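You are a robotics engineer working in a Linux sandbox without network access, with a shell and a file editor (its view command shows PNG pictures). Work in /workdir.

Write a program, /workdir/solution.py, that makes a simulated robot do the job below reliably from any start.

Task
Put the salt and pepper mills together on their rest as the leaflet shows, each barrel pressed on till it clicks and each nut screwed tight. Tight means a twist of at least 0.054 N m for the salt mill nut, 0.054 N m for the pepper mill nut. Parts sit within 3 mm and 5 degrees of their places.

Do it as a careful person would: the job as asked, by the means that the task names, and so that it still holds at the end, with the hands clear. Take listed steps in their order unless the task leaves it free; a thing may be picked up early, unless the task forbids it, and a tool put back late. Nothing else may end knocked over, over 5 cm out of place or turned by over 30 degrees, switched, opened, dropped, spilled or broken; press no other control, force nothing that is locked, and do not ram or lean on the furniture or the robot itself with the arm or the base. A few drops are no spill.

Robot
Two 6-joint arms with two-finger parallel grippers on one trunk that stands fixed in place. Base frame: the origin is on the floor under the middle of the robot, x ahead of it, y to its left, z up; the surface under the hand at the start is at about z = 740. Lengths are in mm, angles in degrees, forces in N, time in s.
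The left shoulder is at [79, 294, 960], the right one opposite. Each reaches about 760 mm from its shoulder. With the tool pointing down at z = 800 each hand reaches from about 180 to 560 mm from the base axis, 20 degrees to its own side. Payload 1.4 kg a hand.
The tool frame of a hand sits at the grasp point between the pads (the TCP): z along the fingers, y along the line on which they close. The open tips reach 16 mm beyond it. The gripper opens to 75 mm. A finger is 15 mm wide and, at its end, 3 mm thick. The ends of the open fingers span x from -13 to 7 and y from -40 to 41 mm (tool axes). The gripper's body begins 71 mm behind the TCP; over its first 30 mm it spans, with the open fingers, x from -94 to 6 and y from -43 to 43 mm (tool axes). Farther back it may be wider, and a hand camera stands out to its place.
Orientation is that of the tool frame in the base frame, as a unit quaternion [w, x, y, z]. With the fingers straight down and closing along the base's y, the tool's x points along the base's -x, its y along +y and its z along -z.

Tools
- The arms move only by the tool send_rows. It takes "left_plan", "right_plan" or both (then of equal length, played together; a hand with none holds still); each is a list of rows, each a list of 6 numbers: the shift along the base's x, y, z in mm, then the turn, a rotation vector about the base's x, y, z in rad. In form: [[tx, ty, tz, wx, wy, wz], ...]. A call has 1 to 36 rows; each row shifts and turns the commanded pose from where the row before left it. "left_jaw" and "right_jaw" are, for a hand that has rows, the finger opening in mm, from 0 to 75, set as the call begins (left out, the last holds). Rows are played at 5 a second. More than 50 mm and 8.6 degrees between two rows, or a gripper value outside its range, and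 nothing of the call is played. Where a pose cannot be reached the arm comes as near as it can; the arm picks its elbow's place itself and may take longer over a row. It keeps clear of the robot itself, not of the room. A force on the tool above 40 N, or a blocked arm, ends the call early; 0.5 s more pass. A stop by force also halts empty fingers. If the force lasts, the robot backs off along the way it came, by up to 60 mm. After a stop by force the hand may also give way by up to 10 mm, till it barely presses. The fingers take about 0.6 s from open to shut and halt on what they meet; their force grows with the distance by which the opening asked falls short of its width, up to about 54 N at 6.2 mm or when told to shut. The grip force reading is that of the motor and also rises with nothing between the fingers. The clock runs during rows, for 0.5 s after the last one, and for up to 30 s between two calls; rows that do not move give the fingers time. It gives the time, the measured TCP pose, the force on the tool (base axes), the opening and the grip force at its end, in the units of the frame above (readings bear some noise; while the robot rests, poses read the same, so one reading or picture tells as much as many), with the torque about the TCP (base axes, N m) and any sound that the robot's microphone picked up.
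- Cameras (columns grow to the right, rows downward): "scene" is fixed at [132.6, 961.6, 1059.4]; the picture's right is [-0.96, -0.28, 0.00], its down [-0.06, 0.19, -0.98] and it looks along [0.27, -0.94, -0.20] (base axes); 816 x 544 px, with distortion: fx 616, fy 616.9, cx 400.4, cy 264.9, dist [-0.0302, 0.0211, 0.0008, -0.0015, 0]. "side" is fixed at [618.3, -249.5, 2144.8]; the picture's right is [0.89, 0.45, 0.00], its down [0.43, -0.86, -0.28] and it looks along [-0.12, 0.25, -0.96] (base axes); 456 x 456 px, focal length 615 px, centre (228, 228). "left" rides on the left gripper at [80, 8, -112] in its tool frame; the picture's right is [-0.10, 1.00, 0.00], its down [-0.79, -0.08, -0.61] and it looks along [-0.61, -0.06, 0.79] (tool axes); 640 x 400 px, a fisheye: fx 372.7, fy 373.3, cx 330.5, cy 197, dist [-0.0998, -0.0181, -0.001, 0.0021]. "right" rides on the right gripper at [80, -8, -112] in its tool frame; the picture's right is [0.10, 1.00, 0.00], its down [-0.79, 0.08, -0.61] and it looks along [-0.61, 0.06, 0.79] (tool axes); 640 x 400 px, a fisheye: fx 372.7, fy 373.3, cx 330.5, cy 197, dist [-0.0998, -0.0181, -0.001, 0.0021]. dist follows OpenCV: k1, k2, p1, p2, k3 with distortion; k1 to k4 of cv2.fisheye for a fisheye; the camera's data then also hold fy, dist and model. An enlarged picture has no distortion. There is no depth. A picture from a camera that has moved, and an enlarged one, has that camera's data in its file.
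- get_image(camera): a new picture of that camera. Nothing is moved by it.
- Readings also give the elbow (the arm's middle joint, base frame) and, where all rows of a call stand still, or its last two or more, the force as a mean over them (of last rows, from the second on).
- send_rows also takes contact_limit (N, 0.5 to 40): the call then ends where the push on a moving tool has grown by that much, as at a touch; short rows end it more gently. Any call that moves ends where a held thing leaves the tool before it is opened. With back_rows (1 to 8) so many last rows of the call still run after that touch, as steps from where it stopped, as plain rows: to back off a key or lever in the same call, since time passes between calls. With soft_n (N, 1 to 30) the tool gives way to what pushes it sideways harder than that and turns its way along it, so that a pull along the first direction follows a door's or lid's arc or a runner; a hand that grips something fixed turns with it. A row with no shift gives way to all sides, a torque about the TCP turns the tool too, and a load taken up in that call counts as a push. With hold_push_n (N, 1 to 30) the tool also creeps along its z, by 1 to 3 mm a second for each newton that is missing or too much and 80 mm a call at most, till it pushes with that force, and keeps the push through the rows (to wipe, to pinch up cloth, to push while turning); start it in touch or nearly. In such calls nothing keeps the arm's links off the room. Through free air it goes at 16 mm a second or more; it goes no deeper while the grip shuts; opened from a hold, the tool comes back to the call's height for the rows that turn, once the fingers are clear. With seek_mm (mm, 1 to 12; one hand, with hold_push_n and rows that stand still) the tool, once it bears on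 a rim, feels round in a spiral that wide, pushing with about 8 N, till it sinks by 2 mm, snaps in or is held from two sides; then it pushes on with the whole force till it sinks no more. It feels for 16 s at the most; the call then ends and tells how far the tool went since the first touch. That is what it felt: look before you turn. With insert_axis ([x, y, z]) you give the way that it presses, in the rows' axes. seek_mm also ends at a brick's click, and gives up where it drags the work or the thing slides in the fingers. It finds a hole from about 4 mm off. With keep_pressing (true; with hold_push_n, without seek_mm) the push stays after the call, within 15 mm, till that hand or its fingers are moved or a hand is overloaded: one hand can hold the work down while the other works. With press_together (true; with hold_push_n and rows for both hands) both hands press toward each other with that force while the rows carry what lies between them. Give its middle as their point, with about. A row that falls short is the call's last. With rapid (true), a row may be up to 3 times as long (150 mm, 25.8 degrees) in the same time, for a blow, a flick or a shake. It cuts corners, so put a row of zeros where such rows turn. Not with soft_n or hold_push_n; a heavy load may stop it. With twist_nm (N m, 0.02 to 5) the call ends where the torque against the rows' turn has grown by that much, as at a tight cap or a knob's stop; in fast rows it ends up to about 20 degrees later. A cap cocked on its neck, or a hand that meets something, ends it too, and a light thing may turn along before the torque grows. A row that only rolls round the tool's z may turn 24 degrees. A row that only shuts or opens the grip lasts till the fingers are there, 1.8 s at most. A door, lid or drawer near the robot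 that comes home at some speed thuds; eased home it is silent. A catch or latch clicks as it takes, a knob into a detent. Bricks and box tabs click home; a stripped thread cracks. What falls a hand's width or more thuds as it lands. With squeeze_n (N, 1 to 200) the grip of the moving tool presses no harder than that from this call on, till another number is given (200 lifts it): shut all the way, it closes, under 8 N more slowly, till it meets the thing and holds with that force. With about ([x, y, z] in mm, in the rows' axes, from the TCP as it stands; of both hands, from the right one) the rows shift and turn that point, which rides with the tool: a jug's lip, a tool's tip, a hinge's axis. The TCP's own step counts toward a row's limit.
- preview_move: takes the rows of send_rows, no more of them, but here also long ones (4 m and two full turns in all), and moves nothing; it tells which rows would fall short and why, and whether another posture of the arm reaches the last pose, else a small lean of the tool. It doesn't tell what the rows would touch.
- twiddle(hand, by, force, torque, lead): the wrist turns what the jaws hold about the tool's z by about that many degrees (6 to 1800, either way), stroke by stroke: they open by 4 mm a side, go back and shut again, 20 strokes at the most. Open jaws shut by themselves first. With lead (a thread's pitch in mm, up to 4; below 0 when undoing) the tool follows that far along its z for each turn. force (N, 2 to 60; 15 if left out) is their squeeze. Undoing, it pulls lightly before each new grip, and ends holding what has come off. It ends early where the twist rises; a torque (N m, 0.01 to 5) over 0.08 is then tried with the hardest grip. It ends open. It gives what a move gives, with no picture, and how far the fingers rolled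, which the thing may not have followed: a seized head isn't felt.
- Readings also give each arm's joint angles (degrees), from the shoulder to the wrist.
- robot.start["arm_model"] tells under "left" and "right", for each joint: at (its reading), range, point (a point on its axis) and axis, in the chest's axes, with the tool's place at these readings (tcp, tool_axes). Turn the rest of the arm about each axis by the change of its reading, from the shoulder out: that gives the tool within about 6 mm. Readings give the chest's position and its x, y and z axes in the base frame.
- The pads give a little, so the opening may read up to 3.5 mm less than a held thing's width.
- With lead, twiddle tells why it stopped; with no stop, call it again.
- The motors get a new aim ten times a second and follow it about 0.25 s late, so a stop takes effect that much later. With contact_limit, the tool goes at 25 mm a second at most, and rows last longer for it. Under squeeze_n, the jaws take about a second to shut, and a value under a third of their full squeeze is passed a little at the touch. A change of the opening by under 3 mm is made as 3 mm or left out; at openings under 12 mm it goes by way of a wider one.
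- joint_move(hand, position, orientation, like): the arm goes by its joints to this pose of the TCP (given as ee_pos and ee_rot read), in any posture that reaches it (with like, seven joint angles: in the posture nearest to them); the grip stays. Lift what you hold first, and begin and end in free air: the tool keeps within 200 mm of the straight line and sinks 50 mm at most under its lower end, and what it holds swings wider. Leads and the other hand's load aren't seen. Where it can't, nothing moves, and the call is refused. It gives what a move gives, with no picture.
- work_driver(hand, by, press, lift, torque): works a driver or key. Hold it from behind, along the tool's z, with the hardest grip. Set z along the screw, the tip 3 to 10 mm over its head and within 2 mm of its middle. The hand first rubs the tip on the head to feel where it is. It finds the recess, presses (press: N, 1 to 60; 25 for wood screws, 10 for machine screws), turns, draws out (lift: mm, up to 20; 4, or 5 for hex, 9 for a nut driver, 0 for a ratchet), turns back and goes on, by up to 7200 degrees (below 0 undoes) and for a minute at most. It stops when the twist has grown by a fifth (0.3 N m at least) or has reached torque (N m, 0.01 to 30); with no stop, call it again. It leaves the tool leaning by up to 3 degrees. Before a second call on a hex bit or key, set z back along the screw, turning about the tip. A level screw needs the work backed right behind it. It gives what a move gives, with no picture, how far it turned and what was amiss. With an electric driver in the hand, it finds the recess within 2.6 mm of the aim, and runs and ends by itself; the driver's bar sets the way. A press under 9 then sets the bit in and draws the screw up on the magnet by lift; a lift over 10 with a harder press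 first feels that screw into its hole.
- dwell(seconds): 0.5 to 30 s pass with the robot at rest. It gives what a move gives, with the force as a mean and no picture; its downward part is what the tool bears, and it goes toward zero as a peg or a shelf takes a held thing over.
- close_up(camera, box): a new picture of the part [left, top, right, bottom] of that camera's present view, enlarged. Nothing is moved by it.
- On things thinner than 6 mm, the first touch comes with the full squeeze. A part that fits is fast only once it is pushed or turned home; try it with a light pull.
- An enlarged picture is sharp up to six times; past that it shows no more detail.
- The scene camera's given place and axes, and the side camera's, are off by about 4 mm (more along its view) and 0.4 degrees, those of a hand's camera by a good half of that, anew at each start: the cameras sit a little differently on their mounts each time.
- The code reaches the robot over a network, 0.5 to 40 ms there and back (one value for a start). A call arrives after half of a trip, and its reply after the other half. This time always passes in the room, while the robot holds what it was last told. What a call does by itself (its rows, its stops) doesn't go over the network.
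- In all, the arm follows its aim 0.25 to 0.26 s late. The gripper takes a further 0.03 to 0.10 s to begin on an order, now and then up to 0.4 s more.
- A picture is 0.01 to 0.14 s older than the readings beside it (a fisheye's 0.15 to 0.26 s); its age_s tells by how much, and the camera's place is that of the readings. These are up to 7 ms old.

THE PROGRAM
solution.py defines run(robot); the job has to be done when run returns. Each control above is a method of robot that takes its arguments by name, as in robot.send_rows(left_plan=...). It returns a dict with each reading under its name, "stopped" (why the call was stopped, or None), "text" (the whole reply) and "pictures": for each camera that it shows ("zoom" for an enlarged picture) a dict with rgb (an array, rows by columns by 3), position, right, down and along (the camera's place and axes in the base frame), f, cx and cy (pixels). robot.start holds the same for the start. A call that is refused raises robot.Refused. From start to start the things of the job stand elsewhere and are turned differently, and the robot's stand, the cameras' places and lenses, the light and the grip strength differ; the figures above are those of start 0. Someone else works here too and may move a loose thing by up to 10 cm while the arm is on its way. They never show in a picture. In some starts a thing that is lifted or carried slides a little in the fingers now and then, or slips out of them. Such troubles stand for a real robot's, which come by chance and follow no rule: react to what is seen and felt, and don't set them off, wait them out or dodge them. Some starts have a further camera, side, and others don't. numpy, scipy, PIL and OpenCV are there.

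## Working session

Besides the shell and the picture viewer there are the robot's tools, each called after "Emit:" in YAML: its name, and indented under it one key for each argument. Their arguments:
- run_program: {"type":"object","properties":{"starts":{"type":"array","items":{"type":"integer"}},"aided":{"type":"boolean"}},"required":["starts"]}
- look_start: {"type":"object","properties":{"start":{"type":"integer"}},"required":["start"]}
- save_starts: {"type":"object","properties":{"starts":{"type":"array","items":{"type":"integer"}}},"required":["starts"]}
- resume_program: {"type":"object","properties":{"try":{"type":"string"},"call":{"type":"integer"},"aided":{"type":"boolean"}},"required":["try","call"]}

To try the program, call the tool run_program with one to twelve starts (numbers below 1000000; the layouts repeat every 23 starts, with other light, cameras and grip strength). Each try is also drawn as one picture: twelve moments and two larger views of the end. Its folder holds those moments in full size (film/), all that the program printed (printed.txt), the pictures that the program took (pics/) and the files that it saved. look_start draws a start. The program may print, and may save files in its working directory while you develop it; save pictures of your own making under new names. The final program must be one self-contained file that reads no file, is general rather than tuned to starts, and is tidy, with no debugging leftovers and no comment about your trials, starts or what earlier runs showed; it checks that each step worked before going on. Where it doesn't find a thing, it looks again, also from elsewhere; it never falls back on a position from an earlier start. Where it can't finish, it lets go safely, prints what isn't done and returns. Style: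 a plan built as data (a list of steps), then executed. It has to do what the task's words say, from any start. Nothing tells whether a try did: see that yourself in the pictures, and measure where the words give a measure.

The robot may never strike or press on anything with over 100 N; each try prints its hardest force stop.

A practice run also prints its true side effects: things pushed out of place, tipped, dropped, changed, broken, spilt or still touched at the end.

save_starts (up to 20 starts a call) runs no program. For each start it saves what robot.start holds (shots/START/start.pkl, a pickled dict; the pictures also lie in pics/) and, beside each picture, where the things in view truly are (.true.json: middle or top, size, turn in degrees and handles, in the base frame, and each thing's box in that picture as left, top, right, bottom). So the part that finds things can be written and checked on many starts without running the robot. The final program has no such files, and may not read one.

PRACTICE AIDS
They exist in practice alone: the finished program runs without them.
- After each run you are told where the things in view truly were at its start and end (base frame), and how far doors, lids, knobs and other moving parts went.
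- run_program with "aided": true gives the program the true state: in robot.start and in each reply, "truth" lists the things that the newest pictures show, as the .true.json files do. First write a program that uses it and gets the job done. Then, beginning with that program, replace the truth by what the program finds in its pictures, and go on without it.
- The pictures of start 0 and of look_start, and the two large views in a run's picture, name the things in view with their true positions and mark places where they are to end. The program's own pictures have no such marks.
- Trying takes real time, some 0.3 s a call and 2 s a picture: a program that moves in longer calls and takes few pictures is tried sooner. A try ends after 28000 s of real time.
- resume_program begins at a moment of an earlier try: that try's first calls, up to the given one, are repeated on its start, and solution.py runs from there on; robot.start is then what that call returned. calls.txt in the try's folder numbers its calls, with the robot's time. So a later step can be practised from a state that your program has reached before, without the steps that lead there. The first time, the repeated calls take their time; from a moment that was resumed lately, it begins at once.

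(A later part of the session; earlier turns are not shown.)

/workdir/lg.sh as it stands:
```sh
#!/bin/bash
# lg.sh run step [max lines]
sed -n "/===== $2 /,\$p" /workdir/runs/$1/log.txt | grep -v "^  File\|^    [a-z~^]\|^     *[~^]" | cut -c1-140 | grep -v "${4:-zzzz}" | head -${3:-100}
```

Emit:
run_program:
  starts: [0,2,3,4,5,7,8,9,13,14,18,19]
  aided: true

```text
start 0: the program ran to its end; ended at 1507 s after 928 calls; force stops 0; side effects: none; picture: runs/022_start0/film.png
truly, at the start (base frame, mm): mill rest middle [354.0, 15.0, 750.0], turned -165.0 degrees; salt mill foot middle [583.0, -258.0, 754.0], turned -120.0 degrees; salt mill shaft middle [590.0, -157.0, 828.0], turned -90.0 degrees; salt burr ring middle [470.0, 184.0, 751.0], turned 86.0 degrees; spacer sleeve middle [567.0, -7.0, 751.0], turned 97.0 degrees; guide collar middle [751.0, -186.0, 749.0], turned 84.0 degrees; salt mill head middle [519.0, 86.0, 758.0], turned 162.0 degrees; pepper mill foot middle [566.0, 411.0, 754.0], turned -169.0 degrees; pepper mill shaft middle [589.0, -93.0, 828.0], turned -65.0 degrees; pepper burr ring middle [722.0, -90.0, 751.0], turned 174.0 degrees; spacer sleeve middle [620.0, 149.0, 751.0], turned -43.0 degrees; guide collar middle [600.0, 79.0, 749.0], turned -129.0 degrees; pepper mill head middle [248.0, 246.0, 758.0], turned 40.0 degrees; salt mill barrel middle [510.0, 293.0, 766.0], turned -31.0 degrees; salt mill nut middle [377.0, -98.0, 749.0], turned -57.0 degrees; pepper mill barrel middle [457.0, -206.0, 766.0], turned -91.0 degrees
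truly, at the end (base frame, mm): mill rest middle [354.0, 15.0, 750.0], turned -165.0 degrees; salt mill foot middle [405.0, 19.0, 767.0], turned -48.0 degrees; salt mill shaft middle [406.0, 19.0, 829.0], turned -160.0 degrees; salt burr ring middle [406.0, 19.0, 780.0], turned 132.0 degrees; spacer sleeve middle [567.0, -7.0, 751.0], turned 97.0 degrees; guide collar middle [406.0, 19.0, 859.0], turned 74.0 degrees; salt mill head middle [406.0, 19.0, 878.0], turned 23.0 degrees; pepper mill foot middle [566.0, 411.0, 754.0], turned -169.0 degrees; pepper mill shaft middle [589.0, -93.0, 828.0], turned -66.0 degrees; pepper burr ring middle [722.0, -90.0, 751.0], turned 174.0 degrees; spacer sleeve middle [406.0, 19.0, 792.0], turned 129.0 degrees; guide collar middle [600.0, 79.0, 749.0], turned -129.0 degrees; pepper mill head middle [248.0, 246.0, 758.0], turned 40.0 degrees; salt mill barrel middle [406.0, 19.0, 815.0], turned 83.0 degrees; salt mill nut middle [406.0, 19.0, 906.0], turned -130.0 degrees; pepper mill barrel middle [457.0, -206.0, 766.0], turned -91.0 degrees
DONE 23 None
0 salt real 2657 928 calls; troubles 1

start 2: the program ran to its end; ended at 1396 s after 1001 calls; force stops 0; side effects: none; picture: runs/022_start2/film.png
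truly, at the start (base frame, mm): mill rest middle [486.0, 69.0, 750.0], turned -95.0 degrees; salt mill foot middle [608.0, 194.0, 754.0], turned 148.0 degrees; salt mill shaft middle [580.0, -152.0, 828.0], turned -60.0 degrees; salt burr ring middle [406.0, 298.0, 751.0], turned -157.0 degrees; spacer sleeve middle [645.0, -40.0, 751.0], turned 158.0 degrees; guide collar middle [373.0, -240.0, 749.0], turned 9.0 degrees; salt mill head middle [355.0, -30.0, 758.0], turned -55.0 degrees; pepper mill foot middle [334.0, 210.0, 754.0], turned 97.0 degrees; pepper mill shaft middle [547.0, -97.0, 828.0], turned -35.0 degrees; pepper burr ring middle [369.0, -337.0, 751.0], turned 27.0 degrees; spacer sleeve middle [458.0, -217.0, 751.0], turned -26.0 degrees; guide collar middle [625.0, 317.0, 749.0], turned -64.0 degrees; pepper mill head middle [548.0, 350.0, 758.0], turned 5.0 degrees; salt mill barrel middle [537.0, 277.0, 766.0], turned -1.0 degrees; salt mill nut middle [484.0, -282.0, 749.0], turned 173.0 degrees; pepper mill barrel middle [655.0, -283.0, 766.0], turned -20.0 degrees
truly, at the end (base frame, mm): mill rest middle [486.0, 69.0, 750.0], turned -95.0 degrees; salt mill foot middle [501.0, 118.0, 767.0], turned 162.0 degrees; salt mill shaft middle [502.0, 116.0, 829.0], turned -39.0 degrees; salt burr ring middle [501.0, 118.0, 780.0], turned 162.0 degrees; guide collar middle [502.0, 116.0, 860.0], turned 44.0 degrees; salt mill head middle [502.0, 115.0, 879.0], turned -32.0 degrees; pepper mill foot middle [334.0, 210.0, 754.0], turned 97.0 degrees; pepper mill shaft middle [547.0, -97.0, 828.0], turned -36.0 degrees; pepper burr ring middle [369.0, -337.0, 751.0], turned 27.0 degrees; spacer sleeve middle [458.0, -217.0, 751.0], turned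 -26.0 degrees; guide collar middle [625.0, 317.0, 749.0], turned -64.0 degrees; pepper mill head middle [548.0, 350.0, 758.0], turned 5.0 degrees; salt mill barrel middle [502.0, 117.0, 816.0], turned -69.0 degrees; salt mill nut middle [503.0, 114.0, 906.0], turned -113.0 degrees; pepper mill barrel middle [652.0, -296.0, 766.0], turned -106.0 degrees; pepper mill nut middle [453.0, 357.0, 749.0], turned 163.0 degrees
DONE 23 None
8 salt real 2234 1001 calls; troubles 5

start 3: the program ran to its end; ended at 950 s after 754 calls; force stops 0; side effects: none; picture: runs/022_start3/film.png
truly, at the start (base frame, mm): mill rest middle [408.0, -46.0, 750.0], turned 9.0 degrees; salt mill foot middle [645.0, -23.0, 754.0], turned -85.0 degrees; salt mill shaft middle [566.0, -192.0, 828.0], turned -95.0 degrees; salt burr ring middle [324.0, 206.0, 751.0], turned -79.0 degrees; spacer sleeve middle [490.0, 209.0, 751.0], turned -72.0 degrees; guide collar middle [684.0, -183.0, 749.0], turned 100.0 degrees; salt mill head middle [437.0, 127.0, 758.0], turned 1.0 degrees; pepper mill foot middle [599.0, 217.0, 754.0], turned 103.0 degrees; pepper mill shaft middle [572.0, -129.0, 828.0], turned -70.0 degrees; pepper burr ring middle [492.0, -235.0, 751.0], turned -3.0 degrees; spacer sleeve middle [390.0, 58.0, 751.0], turned 2.0 degrees; guide collar middle [613.0, 353.0, 749.0], turned -136.0 degrees; pepper mill head middle [424.0, 330.0, 758.0], turned 72.0 degrees; salt mill barrel middle [576.0, 108.0, 766.0], turned -16.0 degrees; salt mill nut middle [559.0, -36.0, 749.0], turned 145.0 degrees; pepper mill barrel middle [464.0, -322.0, 766.0], turned 138.0 degrees
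truly, at the end (base frame, mm): mill rest middle [408.0, -46.0, 750.0], turned 10.0 degrees; salt mill foot middle [357.0, -45.0, 767.0], turned -129.0 degrees; salt mill shaft middle [566.0, -193.0, 828.0], turned -94.0 degrees; salt burr ring middle [357.0, -44.0, 781.0], turned 51.0 degrees; spacer sleeve middle [357.0, -46.0, 792.0], turned -115.0 degrees; guide collar middle [684.0, -183.0, 749.0], turned 100.0 degrees; salt mill head middle [437.0, 127.0, 758.0], turned 1.0 degrees; pepper mill foot middle [599.0, 217.0, 754.0], turned 103.0 degrees; pepper mill shaft middle [357.0, -45.0, 829.0], turned -51.0 degrees; pepper burr ring middle [492.0, -235.0, 751.0], turned -3.0 degrees; spacer sleeve middle [390.0, 58.0, 751.0], turned 2.0 degrees; guide collar middle [613.0, 353.0, 749.0], turned -136.0 degrees; pepper mill head middle [424.0, 330.0, 758.0], turned 72.0 degrees; salt mill barrel middle [360.0, -40.0, 818.0], turned 139.0 degrees; salt mill nut middle [559.0, -36.0, 749.0], turned 145.0 degrees; pepper mill barrel middle [464.0, -322.0, 766.0], turned 138.0 degrees
FAIL 12 it did not come out right
8 salt real 1529 754 calls; troubles 1

start 4: the program ran to its end; ended at 324 s after 218 calls; force stops 0; side effects: none; picture: runs/022_start4/film.png
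truly, at the start (base frame, mm): mill rest middle [480.0, -70.0, 750.0], turned -90.0 degrees; salt mill foot middle [415.0, -300.0, 754.0], turned -15.0 degrees; salt mill shaft middle [542.0, -333.0, 828.0], turned -105.0 degrees; salt burr ring middle [627.0, 162.0, 751.0], turned -76.0 degrees; spacer sleeve middle [366.0, -32.0, 751.0], turned 162.0 degrees; guide collar middle [678.0, -252.0, 749.0], turned 5.0 degrees; salt mill head middle [381.0, 87.0, 758.0], turned 4.0 degrees; pepper mill foot middle [545.0, 171.0, 754.0], turned 91.0 degrees; pepper mill shaft middle [559.0, -271.0, 828.0], turned -80.0 degrees; pepper burr ring middle [310.0, -109.0, 751.0], turned -44.0 degrees; spacer sleeve middle [406.0, -199.0, 751.0], turned 79.0 degrees; guide collar middle [515.0, 89.0, 749.0], turned 27.0 degrees; pepper mill head middle [442.0, 198.0, 758.0], turned -40.0 degrees; salt mill barrel middle [627.0, 44.0, 766.0], turned 136.0 degrees; salt mill nut middle [428.0, -411.0, 749.0], turned -2.0 degrees; pepper mill barrel middle [598.0, -206.0, 766.0], turned -102.0 degrees
truly, at the end (base frame, mm): mill rest middle [480.0, -70.0, 750.0], turned -90.0 degrees; salt mill foot middle [490.0, -20.0, 767.0], turned 30.0 degrees; salt mill shaft middle [490.0, -21.0, 829.0], turned -60.0 degrees; salt burr ring middle [509.0, 225.0, 757.0], turned 59.0 degrees; spacer sleeve middle [366.0, -32.0, 751.0], turned 162.0 degrees; guide collar middle [678.0, -252.0, 749.0], turned 5.0 degrees; salt mill head middle [381.0, 87.0, 758.0], turned 4.0 degrees; pepper mill foot middle [541.0, 170.0, 754.0], turned 94.0 degrees; pepper mill shaft middle [558.0, -271.0, 828.0], turned -81.0 degrees; pepper burr ring middle [310.0, -109.0, 751.0], turned -44.0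 degrees; spacer sleeve middle [406.0, -199.0, 751.0], turned 79.0 degrees; guide collar middle [515.0, 89.0, 749.0], turned 27.0 degrees; pepper mill head middle [442.0, 198.0, 758.0], turned -40.0 degrees; salt mill barrel middle [627.0, 44.0, 766.0], turned 136.0 degrees; salt mill nut middle [428.0, -411.0, 749.0], turned -2.0 degrees; pepper mill barrel middle [598.0, -206.0, 766.0], turned -102.0 degrees
FAIL 7 no way is found to bring the ring to its place
6 salt real 547 218 calls; troubles 10

start 5: the program ran to its end; ended at 1180 s after 797 calls; force stops 0; side effects: none; picture: runs/022_start5/film.png
truly, at the start (base frame, mm): mill rest middle [477.0, 87.0, 750.0], turned -90.0 degrees; salt mill foot middle [459.0, -149.0, 754.0], turned -108.0 degrees; salt mill shaft middle [591.0, -101.0, 828.0], turned -87.0 degrees; salt burr ring middle [459.0, 308.0, 751.0], turned 171.0 degrees; spacer sleeve middle [336.0, 41.0, 751.0], turned -69.0 degrees; guide collar middle [448.0, -297.0, 749.0], turned -12.0 degrees; salt mill head middle [365.0, 201.0, 758.0], turned -67.0 degrees; pepper mill foot middle [554.0, 414.0, 754.0], turned -43.0 degrees; pepper mill shaft middle [588.0, -37.0, 828.0], turned -62.0 degrees; pepper burr ring middle [339.0, 92.0, 751.0], turned -84.0 degrees; spacer sleeve middle [592.0, -205.0, 751.0], turned 21.0 degrees; guide collar middle [343.0, 396.0, 749.0], turned 28.0 degrees; pepper mill head middle [615.0, 95.0, 758.0], turned -92.0 degrees; salt mill barrel middle [545.0, 307.0, 766.0], turned 101.0 degrees; salt mill nut middle [390.0, -202.0, 749.0], turned 161.0 degrees; pepper mill barrel middle [733.0, -145.0, 766.0], turned 38.0 degrees
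truly, at the end (base frame, mm): mill rest middle [477.0, 87.0, 750.0], turned -90.0 degrees; salt mill foot middle [562.0, 132.0, 767.0], turned -158.0 degrees; salt mill shaft middle [587.0, 72.0, 766.0], turned -157.0 degrees; salt burr ring middle [567.0, 120.0, 766.0], turned 22.0 degrees; spacer sleeve middle [590.0, 66.0, 765.0], turned 24.0 degrees; guide collar middle [598.0, 46.0, 765.0], turned 23.0 degrees; salt mill head middle [605.0, 29.0, 766.0], turned -157.0 degrees; pepper mill foot middle [554.0, 414.0, 754.0], turned -43.0 degrees; pepper mill shaft middle [588.0, -37.0, 828.0], turned -63.0 degrees; pepper burr ring middle [339.0, 92.0, 751.0], turned -84.0 degrees; spacer sleeve middle [592.0, -205.0, 751.0], turned 21.0 degrees; guide collar middle [343.0, 396.0, 749.0], turned 28.0 degrees; pepper mill head middle [631.0, 104.0, 758.0], turned -89.0 degrees; salt mill barrel middle [581.0, 88.0, 766.0], turned 22.0 degrees; salt mill nut middle [617.0, 1.0, 765.0], turned -157.0 degrees; pepper mill barrel middle [733.0, -145.0, 766.0], turned 38.0 degrees
DONE 23 None
1 salt real 1994 797 calls; troubles 2

start 7: the program ran to its end; ended at 1053 s after 735 calls; force stops 0; side effects: none; picture: runs/022_start7/film.png
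truly, at the start (base frame, mm): mill rest middle [480.0, -20.0, 750.0], turned -90.0 degrees; salt mill foot middle [369.0, -370.0, 754.0], turned -141.0 degrees; salt mill shaft middle [637.0, -103.0, 828.0], turned -72.0 degrees; salt burr ring middle [211.0, 159.0, 751.0], turned 12.0 degrees; spacer sleeve middle [271.0, 228.0, 751.0], turned 70.0 degrees; guide collar middle [388.0, -193.0, 749.0], turned 83.0 degrees; salt mill head middle [352.0, 36.0, 758.0], turned -112.0 degrees; pepper mill foot middle [461.0, 307.0, 754.0], turned -82.0 degrees; pepper mill shaft middle [618.0, -42.0, 828.0], turned -47.0 degrees; pepper burr ring middle [305.0, -211.0, 751.0], turned 149.0 degrees; spacer sleeve middle [653.0, 67.0, 751.0], turned -57.0 degrees; guide collar middle [502.0, 195.0, 749.0], turned -177.0 degrees; pepper mill head middle [516.0, -207.0, 758.0], turned -90.0 degrees; salt mill barrel middle [423.0, 172.0, 766.0], turned 93.0 degrees; salt mill nut middle [381.0, -136.0, 749.0], turned -85.0 degrees; pepper mill barrel middle [629.0, -362.0, 766.0], turned 70.0 degrees
truly, at the end (base frame, mm): mill rest middle [480.0, -20.0, 750.0], turned -90.0 degrees; salt mill foot middle [491.0, 30.0, 767.0], turned -42.0 degrees; salt mill shaft middle [491.0, 29.0, 829.0], turned -66.0 degrees; salt burr ring middle [491.0, 30.0, 780.0], turned 138.0 degrees; spacer sleeve middle [491.0, 29.0, 792.0], turned 15.0 degrees; guide collar middle [491.0, 29.0, 859.0], turned 100.0 degrees; salt mill head middle [491.0, 29.0, 878.0], turned -151.0 degrees; pepper mill foot middle [461.0, 307.0, 754.0], turned -82.0 degrees; pepper mill shaft middle [617.0, -42.0, 828.0], turned -48.0 degrees; pepper burr ring middle [305.0, -211.0, 751.0], turned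 149.0 degrees; spacer sleeve middle [653.0, 67.0, 751.0], turned -57.0 degrees; guide collar middle [502.0, 195.0, 749.0], turned -177.0 degrees; pepper mill head middle [516.0, -207.0, 758.0], turned -90.0 degrees; salt mill barrel middle [491.0, 30.0, 815.0], turned 160.0 degrees; salt mill nut middle [491.0, 29.0, 906.0], turned -44.0 degrees; pepper mill barrel middle [629.0, -362.0, 766.0], turned 70.0 degrees
DONE 23 None
9 salt real 2009 735 calls; troubles 1

start 8: the program ran to its end; ended at 1194 s after 782 calls; force stops 0; side effects: none; picture: runs/022_start8/film.png
truly, at the start (base frame, mm): mill rest middle [473.0, 35.0, 750.0], turned -90.0 degrees; salt mill foot middle [271.0, -26.0, 754.0], turned 23.0 degrees; salt mill shaft middle [651.0, -125.0, 828.0], turned -71.0 degrees; salt burr ring middle [498.0, 337.0, 751.0], turned -6.0 degrees; spacer sleeve middle [549.0, 147.0, 751.0], turned -57.0 degrees; guide collar middle [704.0, -217.0, 749.0], turned 62.0 degrees; salt mill head middle [414.0, 293.0, 758.0], turned -124.0 degrees; pepper mill foot middle [301.0, 452.0, 754.0], turned 36.0 degrees; pepper mill shaft middle [630.0, -65.0, 828.0], turned -46.0 degrees; pepper burr ring middle [332.0, 129.0, 751.0], turned -167.0 degrees; spacer sleeve middle [579.0, 87.0, 751.0], turned -83.0 degrees; guide collar middle [420.0, 209.0, 749.0], turned 156.0 degrees; pepper mill head middle [600.0, 218.0, 758.0], turned -126.0 degrees; salt mill barrel middle [607.0, 346.0, 766.0], turned 7.0 degrees; salt mill nut middle [348.0, -179.0, 749.0], turned 84.0 degrees; pepper mill barrel middle [519.0, -179.0, 766.0], turned 127.0 degrees
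truly, at the end (base frame, mm): mill rest middle [473.0, 35.0, 750.0], turned -90.0 degrees; salt mill foot middle [483.0, 84.0, 767.0], turned -20.0 degrees; salt mill shaft middle [484.0, 84.0, 829.0], turned -26.0 degrees; salt burr ring middle [484.0, 85.0, 780.0], turned -20.0 degrees; spacer sleeve middle [483.0, 84.0, 792.0], turned -1.0 degrees; guide collar middle [484.0, 84.0, 859.0], turned 83.0 degrees; salt mill head middle [483.0, 84.0, 878.0], turned 157.0 degrees; pepper mill foot middle [301.0, 452.0, 754.0], turned 36.0 degrees; pepper mill shaft middle [630.0, -65.0, 828.0], turned -48.0 degrees; pepper burr ring middle [332.0, 129.0, 751.0], turned -167.0 degrees; spacer sleeve middle [579.0, 87.0, 751.0], turned -83.0 degrees; guide collar middle [420.0, 209.0, 749.0], turned 156.0 degrees; pepper mill head middle [600.0, 218.0, 758.0], turned -126.0 degrees; salt mill barrel middle [483.0, 85.0, 815.0], turned -152.0 degrees; salt mill nut middle [483.0, 84.0, 906.0], turned 174.0 degrees; pepper mill barrel middle [519.0, -179.0, 766.0], turned 127.0 degrees
DONE 23 None
0 salt real 2062 782 calls; troubles 1

start 9: the program ran to its end; ended at 1015 s after 761 calls; force stops 0; side effects: none; picture: runs/022_start9/film.png
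truly, at the start (base frame, mm): mill rest middle [562.0, 134.0, 750.0], turned -8.0 degrees; salt mill foot middle [273.0, -94.0, 754.0], turned -14.0 degrees; salt mill shaft middle [544.0, -81.0, 828.0], turned -79.0 degrees; salt burr ring middle [410.0, 203.0, 751.0], turned 78.0 degrees; spacer sleeve middle [384.0, 354.0, 751.0], turned 1.0 degrees; guide collar middle [405.0, -197.0, 749.0], turned -143.0 degrees; salt mill head middle [396.0, 99.0, 758.0], turned 163.0 degrees; pepper mill foot middle [340.0, 233.0, 754.0], turned 178.0 degrees; pepper mill shaft middle [531.0, -18.0, 828.0], turned -54.0 degrees; pepper burr ring middle [344.0, -14.0, 751.0], turned -68.0 degrees; spacer sleeve middle [659.0, -140.0, 751.0], turned 49.0 degrees; guide collar middle [429.0, 279.0, 749.0], turned -40.0 degrees; pepper mill head middle [621.0, 258.0, 758.0], turned 96.0 degrees; salt mill barrel middle [525.0, 370.0, 766.0], turned 42.0 degrees; salt mill nut middle [679.0, -7.0, 749.0], turned 48.0 degrees; pepper mill barrel middle [432.0, -276.0, 766.0], turned 179.0 degrees
truly, at the end (base frame, mm): mill rest middle [562.0, 134.0, 750.0], turned -8.0 degrees; salt mill foot middle [273.0, -94.0, 754.0], turned -14.0 degrees; salt mill shaft middle [543.0, -80.0, 828.0], turned -79.0 degrees; salt burr ring middle [410.0, 203.0, 751.0], turned 78.0 degrees; spacer sleeve middle [384.0, 354.0, 751.0], turned 1.0 degrees; guide collar middle [405.0, -197.0, 749.0], turned -143.0 degrees; salt mill head middle [396.0, 99.0, 758.0], turned 163.0 degrees; pepper mill foot middle [612.0, 136.0, 767.0], turned 180.0 degrees; pepper mill shaft middle [613.0, 136.0, 829.0], turned -20.0 degrees; pepper burr ring middle [612.0, 136.0, 780.0], turned 0.0 degrees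; spacer sleeve middle [613.0, 136.0, 792.0], turned 95.0 degrees; guide collar middle [612.0, 135.0, 859.0], turned -56.0 degrees; pepper mill head middle [612.0, 135.0, 878.0], turned 75.0 degrees; salt mill barrel middle [525.0, 370.0, 766.0], turned 42.0 degrees; salt mill nut middle [679.0, -7.0, 749.0], turned 48.0 degrees; pepper mill barrel middle [612.0, 136.0, 815.0], turned 73.0 degrees
DONE 23 None
3 pepper real 1831 761 calls; troubles 3

start 13: the program ran to its end; ended at 1308 s after 900 calls; force stops 1, the hardest at 40 N; side effects: none; picture: runs/022_start13/film.png
truly, at the start (base frame, mm): mill rest middle [490.0, -82.0, 750.0], turned -91.0 degrees; salt mill foot middle [371.0, -242.0, 754.0], turned 26.0 degrees; salt mill shaft middle [530.0, -320.0, 828.0], turned -114.0 degrees; salt burr ring middle [576.0, 279.0, 751.0], turned -75.0 degrees; spacer sleeve middle [525.0, 101.0, 751.0], turned 43.0 degrees; guide collar middle [374.0, -92.0, 749.0], turned -97.0 degrees; salt mill head middle [376.0, 34.0, 758.0], turned 60.0 degrees; pepper mill foot middle [269.0, 170.0, 754.0], turned -2.0 degrees; pepper mill shaft middle [556.0, -262.0, 828.0], turned -89.0 degrees; pepper burr ring middle [473.0, -457.0, 751.0], turned 24.0 degrees; spacer sleeve middle [462.0, 144.0, 751.0], turned -143.0 degrees; guide collar middle [471.0, 250.0, 749.0], turned 144.0 degrees; pepper mill head middle [604.0, -25.0, 758.0], turned 82.0 degrees; salt mill barrel middle [574.0, 173.0, 766.0], turned 99.0 degrees; salt mill nut middle [435.0, -353.0, 749.0], turned 145.0 degrees; pepper mill barrel middle [622.0, -124.0, 766.0], turned -163.0 degrees
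truly, at the end (base frame, mm): mill rest middle [490.0, -82.0, 750.0], turned -91.0 degrees; salt mill foot middle [371.0, -242.0, 754.0], turned 26.0 degrees; salt mill shaft middle [530.0, -320.0, 828.0], turned -113.0 degrees; salt burr ring middle [576.0, 279.0, 751.0], turned -75.0 degrees; spacer sleeve middle [499.0, -132.0, 792.0], turned 28.0 degrees; guide collar middle [374.0, -92.0, 749.0], turned -97.0 degrees; salt mill head middle [376.0, 34.0, 758.0], turned 60.0 degrees; pepper mill foot middle [499.0, -132.0, 767.0], turned 10.0 degrees; pepper mill shaft middle [498.0, -132.0, 829.0], turned -75.0 degrees; pepper burr ring middle [500.0, -132.0, 780.0], turned 10.0 degrees; spacer sleeve middle [462.0, 144.0, 751.0], turned -143.0 degrees; guide collar middle [499.0, -133.0, 860.0], turned 103.0 degrees; pepper mill head middle [498.0, -133.0, 878.0], turned 109.0 degrees; salt mill barrel middle [574.0, 173.0, 766.0], turned 99.0 degrees; salt mill nut middle [435.0, -353.0, 749.0], turned 145.0 degrees; pepper mill barrel middle [499.0, -132.0, 815.0], turned 141.0 degrees
DONE 23 None
7 pepper real 2395 900 calls; troubles 2

start 14: the program ran to its end; ended at 63 s after 44 calls; force stops 0; side effects: none; picture: runs/022_start14/film.png
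truly, at the start (base frame, mm): mill rest middle [431.0, 34.0, 750.0], turned -16.0 degrees; salt mill foot middle [380.0, -117.0, 754.0], turned 168.0 degrees; salt mill shaft middle [596.0, -125.0, 828.0], turned -109.0 degrees; salt burr ring middle [575.0, 196.0, 751.0], turned 108.0 degrees; spacer sleeve middle [577.0, 29.0, 751.0], turned 78.0 degrees; guide collar middle [505.0, -133.0, 749.0], turned -148.0 degrees; salt mill head middle [475.0, 217.0, 758.0], turned -42.0 degrees; pepper mill foot middle [348.0, 251.0, 754.0], turned -114.0 degrees; pepper mill shaft middle [617.0, -64.0, 828.0], turned -84.0 degrees; pepper burr ring middle [346.0, -289.0, 751.0], turned -174.0 degrees; spacer sleeve middle [489.0, -215.0, 751.0], turned -21.0 degrees; guide collar middle [419.0, 385.0, 749.0], turned -22.0 degrees; pepper mill head middle [627.0, 96.0, 758.0], turned -118.0 degrees; salt mill barrel middle [601.0, 308.0, 766.0], turned 104.0 degrees; salt mill nut middle [549.0, -393.0, 749.0], turned 59.0 degrees; pepper mill barrel middle [450.0, -276.0, 766.0], turned 1.0 degrees
truly, at the end (base frame, mm): mill rest middle [431.0, 34.0, 750.0], turned -16.0 degrees; salt mill foot middle [380.0, -117.0, 754.0], turned 168.0 degrees; salt mill shaft middle [596.0, -125.0, 828.0], turned -109.0 degrees; salt burr ring middle [575.0, 196.0, 751.0], turned 108.0 degrees; spacer sleeve middle [577.0, 29.0, 751.0], turned 78.0 degrees; guide collar middle [505.0, -133.0, 749.0], turned -148.0 degrees; salt mill head middle [475.0, 217.0, 758.0], turned -42.0 degrees; pepper mill foot middle [348.0, 251.0, 754.0], turned -114.0 degrees; pepper mill shaft middle [617.0, -64.0, 828.0], turned -84.0 degrees; pepper burr ring middle [346.0, -289.0, 751.0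], turned -174.0 degrees; spacer sleeve middle [489.0, -215.0, 751.0], turned -21.0 degrees; guide collar middle [419.0, 385.0, 749.0], turned -22.0 degrees; pepper mill head middle [627.0, 96.0, 758.0], turned -118.0 degrees; salt mill barrel middle [601.0, 308.0, 766.0], turned 104.0 degrees; salt mill nut middle [549.0, -393.0, 749.0], turned 59.0 degrees; pepper mill barrel middle [450.0, -276.0, 766.0], turned 1.0 degrees
FAIL 2 a pose is beyond the reach of the right arm
11 pepper real 81 44 calls; troubles 10

start 18: the program ran to its end; ended at 1104 s after 698 calls; force stops 0; side effects: none; picture: runs/022_start18/film.png
truly, at the start (base frame, mm): mill rest middle [378.0, -35.0, 750.0], turned 4.0 degrees; salt mill foot middle [519.0, -146.0, 754.0], turned -110.0 degrees; salt mill shaft middle [562.0, -49.0, 828.0], turned -80.0 degrees; salt burr ring middle [545.0, 164.0, 751.0], turned -97.0 degrees; spacer sleeve middle [628.0, -123.0, 751.0], turned 59.0 degrees; guide collar middle [400.0, -300.0, 749.0], turned -123.0 degrees; salt mill head middle [351.0, 258.0, 758.0], turned -106.0 degrees; pepper mill foot middle [456.0, 288.0, 754.0], turned 25.0 degrees; pepper mill shaft middle [551.0, 14.0, 828.0], turned -55.0 degrees; pepper burr ring middle [395.0, -196.0, 751.0], turned -89.0 degrees; spacer sleeve middle [353.0, 80.0, 751.0], turned -180.0 degrees; guide collar middle [281.0, 71.0, 749.0], turned 157.0 degrees; pepper mill head middle [615.0, 202.0, 758.0], turned 21.0 degrees; salt mill barrel middle [575.0, 314.0, 766.0], turned 158.0 degrees; salt mill nut middle [582.0, -148.0, 749.0], turned 16.0 degrees; pepper mill barrel middle [602.0, -278.0, 766.0], turned 111.0 degrees
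truly, at the end (base frame, mm): mill rest middle [378.0, -35.0, 750.0], turned 4.0 degrees; salt mill foot middle [327.0, -29.0, 767.0], turned -129.0 degrees; salt mill shaft middle [327.0, -28.0, 829.0], turned -31.0 degrees; salt burr ring middle [327.0, -29.0, 780.0], turned -128.0 degrees; spacer sleeve middle [327.0, -28.0, 792.0], turned 111.0 degrees; guide collar middle [327.0, -29.0, 860.0], turned -79.0 degrees; salt mill head middle [327.0, -29.0, 878.0], turned -117.0 degrees; pepper mill foot middle [456.0, 288.0, 754.0], turned 25.0 degrees; pepper mill shaft middle [551.0, 14.0, 828.0], turned -56.0 degrees; pepper burr ring middle [395.0, -196.0, 751.0], turned -89.0 degrees; spacer sleeve middle [353.0, 80.0, 751.0], turned -180.0 degrees; guide collar middle [281.0, 71.0, 749.0], turned 157.0 degrees; pepper mill head middle [615.0, 202.0, 758.0], turned 21.0 degrees; salt mill barrel middle [326.0, -29.0, 815.0], turned 70.0 degrees; salt mill nut middle [327.0, -29.0, 906.0], turned 62.0 degrees; pepper mill barrel middle [602.0, -278.0, 766.0], turned 111.0 degrees
DONE 23 None
9 salt real 1915 698 calls; troubles 1

start 19: the program ran to its end; ended at 895 s after 648 calls; force stops 0; side effects: none; picture: runs/022_start19/film.png
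truly, at the start (base frame, mm): mill rest middle [535.0, 144.0, 750.0], turned -89.0 degrees; salt mill foot middle [309.0, -157.0, 754.0], turned 102.0 degrees; salt mill shaft middle [476.0, -153.0, 828.0], turned -108.0 degrees; salt burr ring middle [369.0, 223.0, 751.0], turned -3.0 degrees; spacer sleeve middle [623.0, 23.0, 751.0], turned -49.0 degrees; guide collar middle [566.0, -330.0, 749.0], turned 36.0 degrees; salt mill head middle [645.0, 93.0, 758.0], turned 98.0 degrees; pepper mill foot middle [533.0, 352.0, 754.0], turned -2.0 degrees; pepper mill shaft middle [497.0, -93.0, 828.0], turned -83.0 degrees; pepper burr ring middle [318.0, -67.0, 751.0], turned -52.0 degrees; spacer sleeve middle [304.0, 138.0, 751.0], turned -64.0 degrees; guide collar middle [502.0, -13.0, 749.0], turned -153.0 degrees; pepper mill head middle [298.0, 20.0, 758.0], turned 149.0 degrees; salt mill barrel middle [350.0, 317.0, 766.0], turned 5.0 degrees; salt mill nut middle [366.0, 5.0, 749.0], turned 76.0 degrees; pepper mill barrel middle [756.0, -187.0, 766.0], turned 78.0 degrees
truly, at the end (base frame, mm): mill rest middle [535.0, 144.0, 750.0], turned -90.0 degrees; salt mill foot middle [545.0, 194.0, 767.0], turned 172.0 degrees; salt mill shaft middle [545.0, 194.0, 829.0], turned -90.0 degrees; salt burr ring middle [545.0, 194.0, 780.0], turned -8.0 degrees; spacer sleeve middle [623.0, 23.0, 751.0], turned -49.0 degrees; guide collar middle [566.0, -330.0, 749.0], turned 36.0 degrees; salt mill head middle [545.0, 194.0, 879.0], turned 95.0 degrees; pepper mill foot middle [533.0, 352.0, 754.0], turned -2.0 degrees; pepper mill shaft middle [496.0, -92.0, 828.0], turned -85.0 degrees; pepper burr ring middle [318.0, -67.0, 751.0], turned -52.0 degrees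; spacer sleeve middle [545.0, 194.0, 792.0], turned -20.0 degrees; guide collar middle [545.0, 194.0, 860.0], turned -124.0 degrees; pepper mill head middle [298.0, 20.0, 758.0], turned 149.0 degrees; salt mill barrel middle [545.0, 194.0, 816.0], turned 176.0 degrees; salt mill nut middle [545.0, 194.0, 907.0], turned 119.0 degrees; pepper mill barrel middle [756.0, -187.0, 766.0], turned 78.0 degrees
DONE 23 None
2 salt real 1654 648 calls; troubles 1
```

```bash
cd /workdir; grep -h "heard" runs/022*/log.txt | sed -E 's/^\[[0-9]+\]//' | cut -c1-150 | sort | uniq -c | sort -rn | head; for s in 7 19; do echo == $s; ./lg.sh 022_start$s 20 900 | grep "STROKE\|HOLDER\|stopped\|heard\|TROUBLE" | head -0; sed -n '/===== 20 /,$p' runs/022_start$s/log.txt | grep "STROKE\|HOLDER\|stopped\|heard\|TROUBLE" | sed -E 's/ +/ /g; s/\[ /[/g; s/TRUE.*(head\([^)]*\)).*(nut\([^)]*\)).*/\1 \2/' | cut -c1-220; done
```

```text
      8  !! send_rows None heard: snap
      1  !! send_rows stopped in row 1 (right hand): the force on the tool passed its limit at 40 N (the readings are from after the stop); the commanded pose
      1  !! send_rows None heard: thud
== 7
[495] STROKE hold right pitch 84 turn pitch 30 angle 100 merit 7
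[511] STROKE sq 7 {} open 19.4 gf 7.7 gap 5.23 Mz 20 -10 20 30 F [-1.2 0.3 2.1] holder 75.0 -20.0 head(490.0,30.0,878.0 y-138.0 t0) nut(490.0,30.0,910.0 y145.0 t0)
[522] STROKE sq 7 {} open 19.4 gf 4.9 gap 5.36 Mz -10 -20 0 0 F [0.8 0.2 3.5] holder 75.0 -20.0 head(490.0,29.0,878.0 y-140.0 t0) nut(490.0,29.0,910.0 y46.0 t0)
[530] STROKE sq 7 {} open 19.4 gf 5.4 gap 5.58 Mz 40 20 10 30 F [-1.2 0.9 2. ] holder 75.0 -20.0 head(490.0,29.0,878.0 y-141.0 t0) nut(490.0,29.0,910.0 y-54.0 t0)
[541] STROKE sq 7 {} open 19.4 gf 11.1 gap 5.38 Mz -20 20 -40 -20 F [-1.2 0.2 1.2] holder 75.0 -20.0 head(490.0,29.0,878.0 y-143.0 t0) nut(490.0,29.0,909.0 y-153.0 t0)
[542] HOLDER 51.0 [0.1 0. 0.3 10. -10. 20. ]
[553] STROKE sq 7 {} open 19.7 gf 7.0 gap 5.08 Mz -50 30 30 20 F [-1.1 1.2 3.1] holder 51.0 20.0 head(491.0,29.0,878.0 y-144.0 t1) nut(491.0,29.0,909.0 y112.0 t0)
[563] STROKE sq 7 {'twist_nm': 0.08} open 19.4 gf 8.0 gap 5.24 Mz 30 60 40 30 F [-1.3 0.4 1.2] holder 51.0 20.0 head(491.0,29.0,878.0 y-144.0 t1) nut(491.0,29.0,909.0 y13.0 t0)
[571] STROKE sq 7 {'twist_nm': 0.08} open 19.2 gf 10.0 gap 4.94 Mz 50 10 0 -20 F [-1. 0.7 2.9] holder 51.0 20.0 head(491.0,29.0,878.0 y-144.0 t1) nut(491.0,29.0,909.0 y-85.0 t0)
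[579] STROKE sq 7 {} open 19.2 gf 5.8 gap 4.77 Mz -10 10 0 60 F [-1.1 0.3 2.1] holder 51.0 20.0 head(491.0,29.0,878.0 y-144.0 t1) nut(491.0,29.0,909.0 y175.0 t0)
[586] STROKE sq 7 {} open 19.6 gf 7.7 gap 4.48 Mz 0 -30 10 10 F [-1.2 0.3 1.9] holder 51.0 20.0 head(491.0,29.0,878.0 y-144.0 t1) nut(491.0,29.0,908.0 y76.0 t0)
[593] STROKE sq 7 {} open 19.7 gf 6.3 gap 4.26 Mz 0 60 20 -10 F [-0.8 0.7 3.1] holder 51.0 20.0 head(491.0,29.0,878.0 y-144.0 t1) nut(491.0,29.0,908.0 y-23.0 t0)
[600] STROKE sq 7 {} open 19.4 gf 7.1 gap 4.02 Mz 20 10 -10 -10 F [-1.5 0.3 1.9] holder 51.0 20.0 head(490.0,29.0,878.0 y-144.0 t1) nut(490.0,29.0,908.0 y-123.0 t0)
[610] STROKE sq 7 {} open 19.4 gf 5.7 gap 3.97 Mz 40 0 10 -60 F [-1.2 0.3 2.2] holder 51.0 20.0 head(491.0,29.0,878.0 y-144.0 t0) nut(491.0,29.0,908.0 y139.0 t0)
[621] STROKE sq 7 {} open 19.4 gf 5.2 gap 3.88 Mz 10 -10 -10 -30 F [-1.3 0.5 1.4] holder 51.0 20.0 head(491.0,29.0,878.0 y-145.0 t0) nut(491.0,29.0,907.0 y40.0 t0)
[628] STROKE sq 7 {} open 19.6 gf 7.2 gap 3.64 Mz 10 0 -10 -30 F [-1.3 0.7 2.2] holder 51.0 20.0 head(491.0,29.0,878.0 y-145.0 t0) nut(491.0,29.0,907.0 y-58.0 t0)
[639] STROKE sq 7 {} open 19.6 gf 10.2 gap 3.51 Mz 20 40 40 -10 F [-0.4 0.5 1.8] holder 51.0 20.0 head(491.0,29.0,878.0 y-145.0 t0) nut(490.0,29.0,907.0 y-157.0 t0)
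[646] STROKE sq 7 {} open 19.6 gf 5.9 gap 3.40 Mz 0 20 -30 10 F [-0.6 0.2 2.1] holder 51.0 20.0 head(491.0,29.0,878.0 y-145.0 t0) nut(491.0,29.0,907.0 y103.0 t0)
[657] STROKE sq 7 {} open 19.4 gf 4.9 gap 3.45 Mz 0 20 30 10 F [-1.2 0.4 0.9] holder 51.0 20.0 head(491.0,29.0,878.0 y-145.0 t0) nut(491.0,29.0,907.0 y7.0 t0)
[661] !! send_rows stopped in row 10 (left hand): the torque grew by the amount asked; the commanded pose is now the measured one 
[661] stopped after 59.39085937861428 the left arm was stopped: stopped in row 10 (left hand): the torque grew by the amount asked; the commanded pose is now the measured one
[665] STROKE sq 20 {'twist_nm': 0.06} open 19.0 gf 16.1 gap 2.82 Mz 20 -20 30 -10 F [0.4 -0.3 0.1] holder 51.0 20.0 head(491.0,29.0,878.0 y-145.0 t0) nut(491.0,28.0,907.0 y-51.0 t1)
[672] STROKE sq 20 {'twist_nm': 0.1} open 19.4 gf 16.3 gap 2.71 Mz 40 10 50 -20 F [-1.6 0.5 2.4] holder 51.0 20.0 head(491.0,29.0,878.0 y-145.0 t0) nut(491.0,28.0,906.0 y-149.0 t1)
[683] STROKE sq 4 {} open 19.4 gf 5.4 gap 2.52 Mz 10 60 -10 30 F [-1.7 0.9 2.1] holder 51.0 20.0 head(491.0,29.0,878.0 y-145.0 t0) nut(491.0,28.0,906.0 y114.0 t1)
[691] STROKE sq 7 {} open 19.6 gf 5.7 gap 2.16 Mz 20 20 -10 10 F [-1.1 0.8 2.5] holder 51.0 20.0 head(491.0,29.0,878.0 y-145.0 t0) nut(491.0,29.0,906.0 y15.0 t0)
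[698] STROKE sq 10 {} open 19.0 gf 8.4 gap 2.23 Mz 0 130 70 20 F [-1.6 0.6 1.7] holder 51.0 20.0 head(491.0,29.0,878.0 y-145.0 t0) nut(491.0,29.0,906.0 y-40.0 t0)
[705] STROKE sq 15 {} open 19.0 gf 13.5 gap 2.28 Mz 0 170 190 0 F [-0.9 0.6 1.5] holder 51.0 20.0 head(491.0,29.0,878.0 y-145.0 t0) nut(491.0,29.0,906.0 y-40.0 t0)
[712] STROKE sq 22 {} open 18.9 gf 19.2 gap 2.19 Mz 20 200 160 10 F [-1. 0.3 2.1] holder 51.0 20.0 head(491.0,29.0,878.0 y-145.0 t0) nut(491.0,29.0,906.0 y-40.0 t0)
[721] STROKE sq 32 {} open 18.7 gf 29.5 gap 2.07 Mz -10 210 220 10 F [-1.4 0.2 1.5] holder 51.0 20.0 head(491.0,29.0,878.0 y-145.0 t0) nut(491.0,29.0,906.0 y-39.0 t1)
[730] STROKE sq 50 {} open 18.5 gf 53.3 gap 2.03 Mz -20 260 220 10 F [-1.3 -0.2 2.1] holder 51.0 20.0 head(491.0,29.0,878.0 y-151.0 t0) nut(491.0,29.0,906.0 y-44.0 t0)
== 19
[497] STROKE hold right pitch 84 turn pitch 30 angle 100 merit 7
[522] STROKE sq 7 {} open 19.5 gf 7.9 gap 4.22 Mz 10 50 10 0 F [-0.2 -0.1 2. ] holder 75.0 10.0 head(545.0,194.0,879.0 y97.0 t1) nut(545.0,194.0,910.0 y-37.0 t0)
[533] STROKE sq 7 {} open 19.5 gf 10.7 gap 3.22 Mz 0 10 30 10 F [-0.1 0.7 2.4] holder 75.0 10.0 head(545.0,195.0,879.0 y96.0 t1) nut(545.0,195.0,910.0 y-136.0 t0)
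[544] STROKE sq 7 {} open 19.5 gf 5.5 gap 3.13 Mz 20 -30 0 -20 F [-0.9 -0.3 2.2] holder 75.0 10.0 head(545.0,195.0,879.0 y96.0 t0) nut(545.0,195.0,910.0 y123.0 t0)
[545] HOLDER 51.0 [0.2 -0. -0.1 0. 20. 10. ]
[556] STROKE sq 7 {} open 19.2 gf 5.7 gap 2.94 Mz -20 0 20 -10 F [0. 0.1 2.1] holder 51.0 10.0 head(545.0,194.0,879.0 y95.0 t0) nut(545.0,195.0,909.0 y28.0 t0)
[567] STROKE sq 7 {} open 19.2 gf 9.3 gap 3.08 Mz 40 30 50 30 F [-0.5 -0.2 2.6] holder 51.0 10.0 head(545.0,194.0,879.0 y95.0 t0) nut(545.0,195.0,909.0 y-71.0 t0)
[574] STROKE sq 7 {} open 19.5 gf 5.0 gap 2.88 Mz 10 -10 50 30 F [-1.1 0.1 2.3] holder 51.0 10.0 head(545.0,194.0,879.0 y95.0 t0) nut(545.0,194.0,909.0 y-170.0 t0)
[582] STROKE sq 7 {} open 19.5 gf 10.7 gap 3.01 Mz -30 20 20 0 F [-1.1 -0.1 2. ] holder 51.0 10.0 head(545.0,194.0,879.0 y95.0 t0) nut(545.0,195.0,909.0 y91.0 t0)
[593] STROKE sq 4 {} open 19.5 gf 6.1 gap 2.62 Mz 30 30 -10 10 F [-0.8 0.1 1.8] holder 51.0 10.0 head(545.0,194.0,879.0 y95.0 t0) nut(545.0,194.0,909.0 y-9.0 t0)
[601] STROKE sq 7 {} open 19.5 gf 6.1 gap 2.33 Mz 0 -10 20 20 F [-2. 0.1 2. ] holder 51.0 10.0 head(545.0,194.0,879.0 y95.0 t0) nut(545.0,194.0,908.0 y-105.0 t0)
[610] STROKE sq 10 {} open 19.2 gf 13.1 gap 2.26 Mz 0 -30 0 -10 F [-0.8 0.3 2.5] holder 51.0 10.0 head(545.0,194.0,879.0 y95.0 t0) nut(545.0,194.0,908.0 y155.0 t0)
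[617] STROKE sq 15 {} open 19.2 gf 14.9 gap 2.09 Mz 0 20 10 0 F [-0.6 0.5 2. ] holder 51.0 10.0 head(545.0,194.0,879.0 y95.0 t0) nut(545.0,194.0,908.0 y56.0 t0)
[624] STROKE sq 22 {} open 19.2 gf 18.5 gap 2.09 Mz 10 30 -20 -10 F [-1.1 0.3 3.1] holder 51.0 10.0 head(545.0,194.0,879.0 y95.0 t0) nut(545.0,194.0,908.0 y-42.0 t0)
[635] STROKE sq 32 {} open 18.9 gf 28.4 gap 2.04 Mz -40 20 0 20 F [-0.1 -0.2 2.1] holder 51.0 10.0 head(545.0,194.0,879.0 y95.0 t0) nut(545.0,194.0,907.0 y-142.0 t0)
[643] STROKE sq 50 {} open 18.6 gf 51.1 gap 1.83 Mz -40 20 -10 20 F [0.6 0.5 3. ] holder 51.0 10.0 head(545.0,194.0,879.0 y95.0 t0) nut(545.0,194.0,907.0 y119.0 t0)
```

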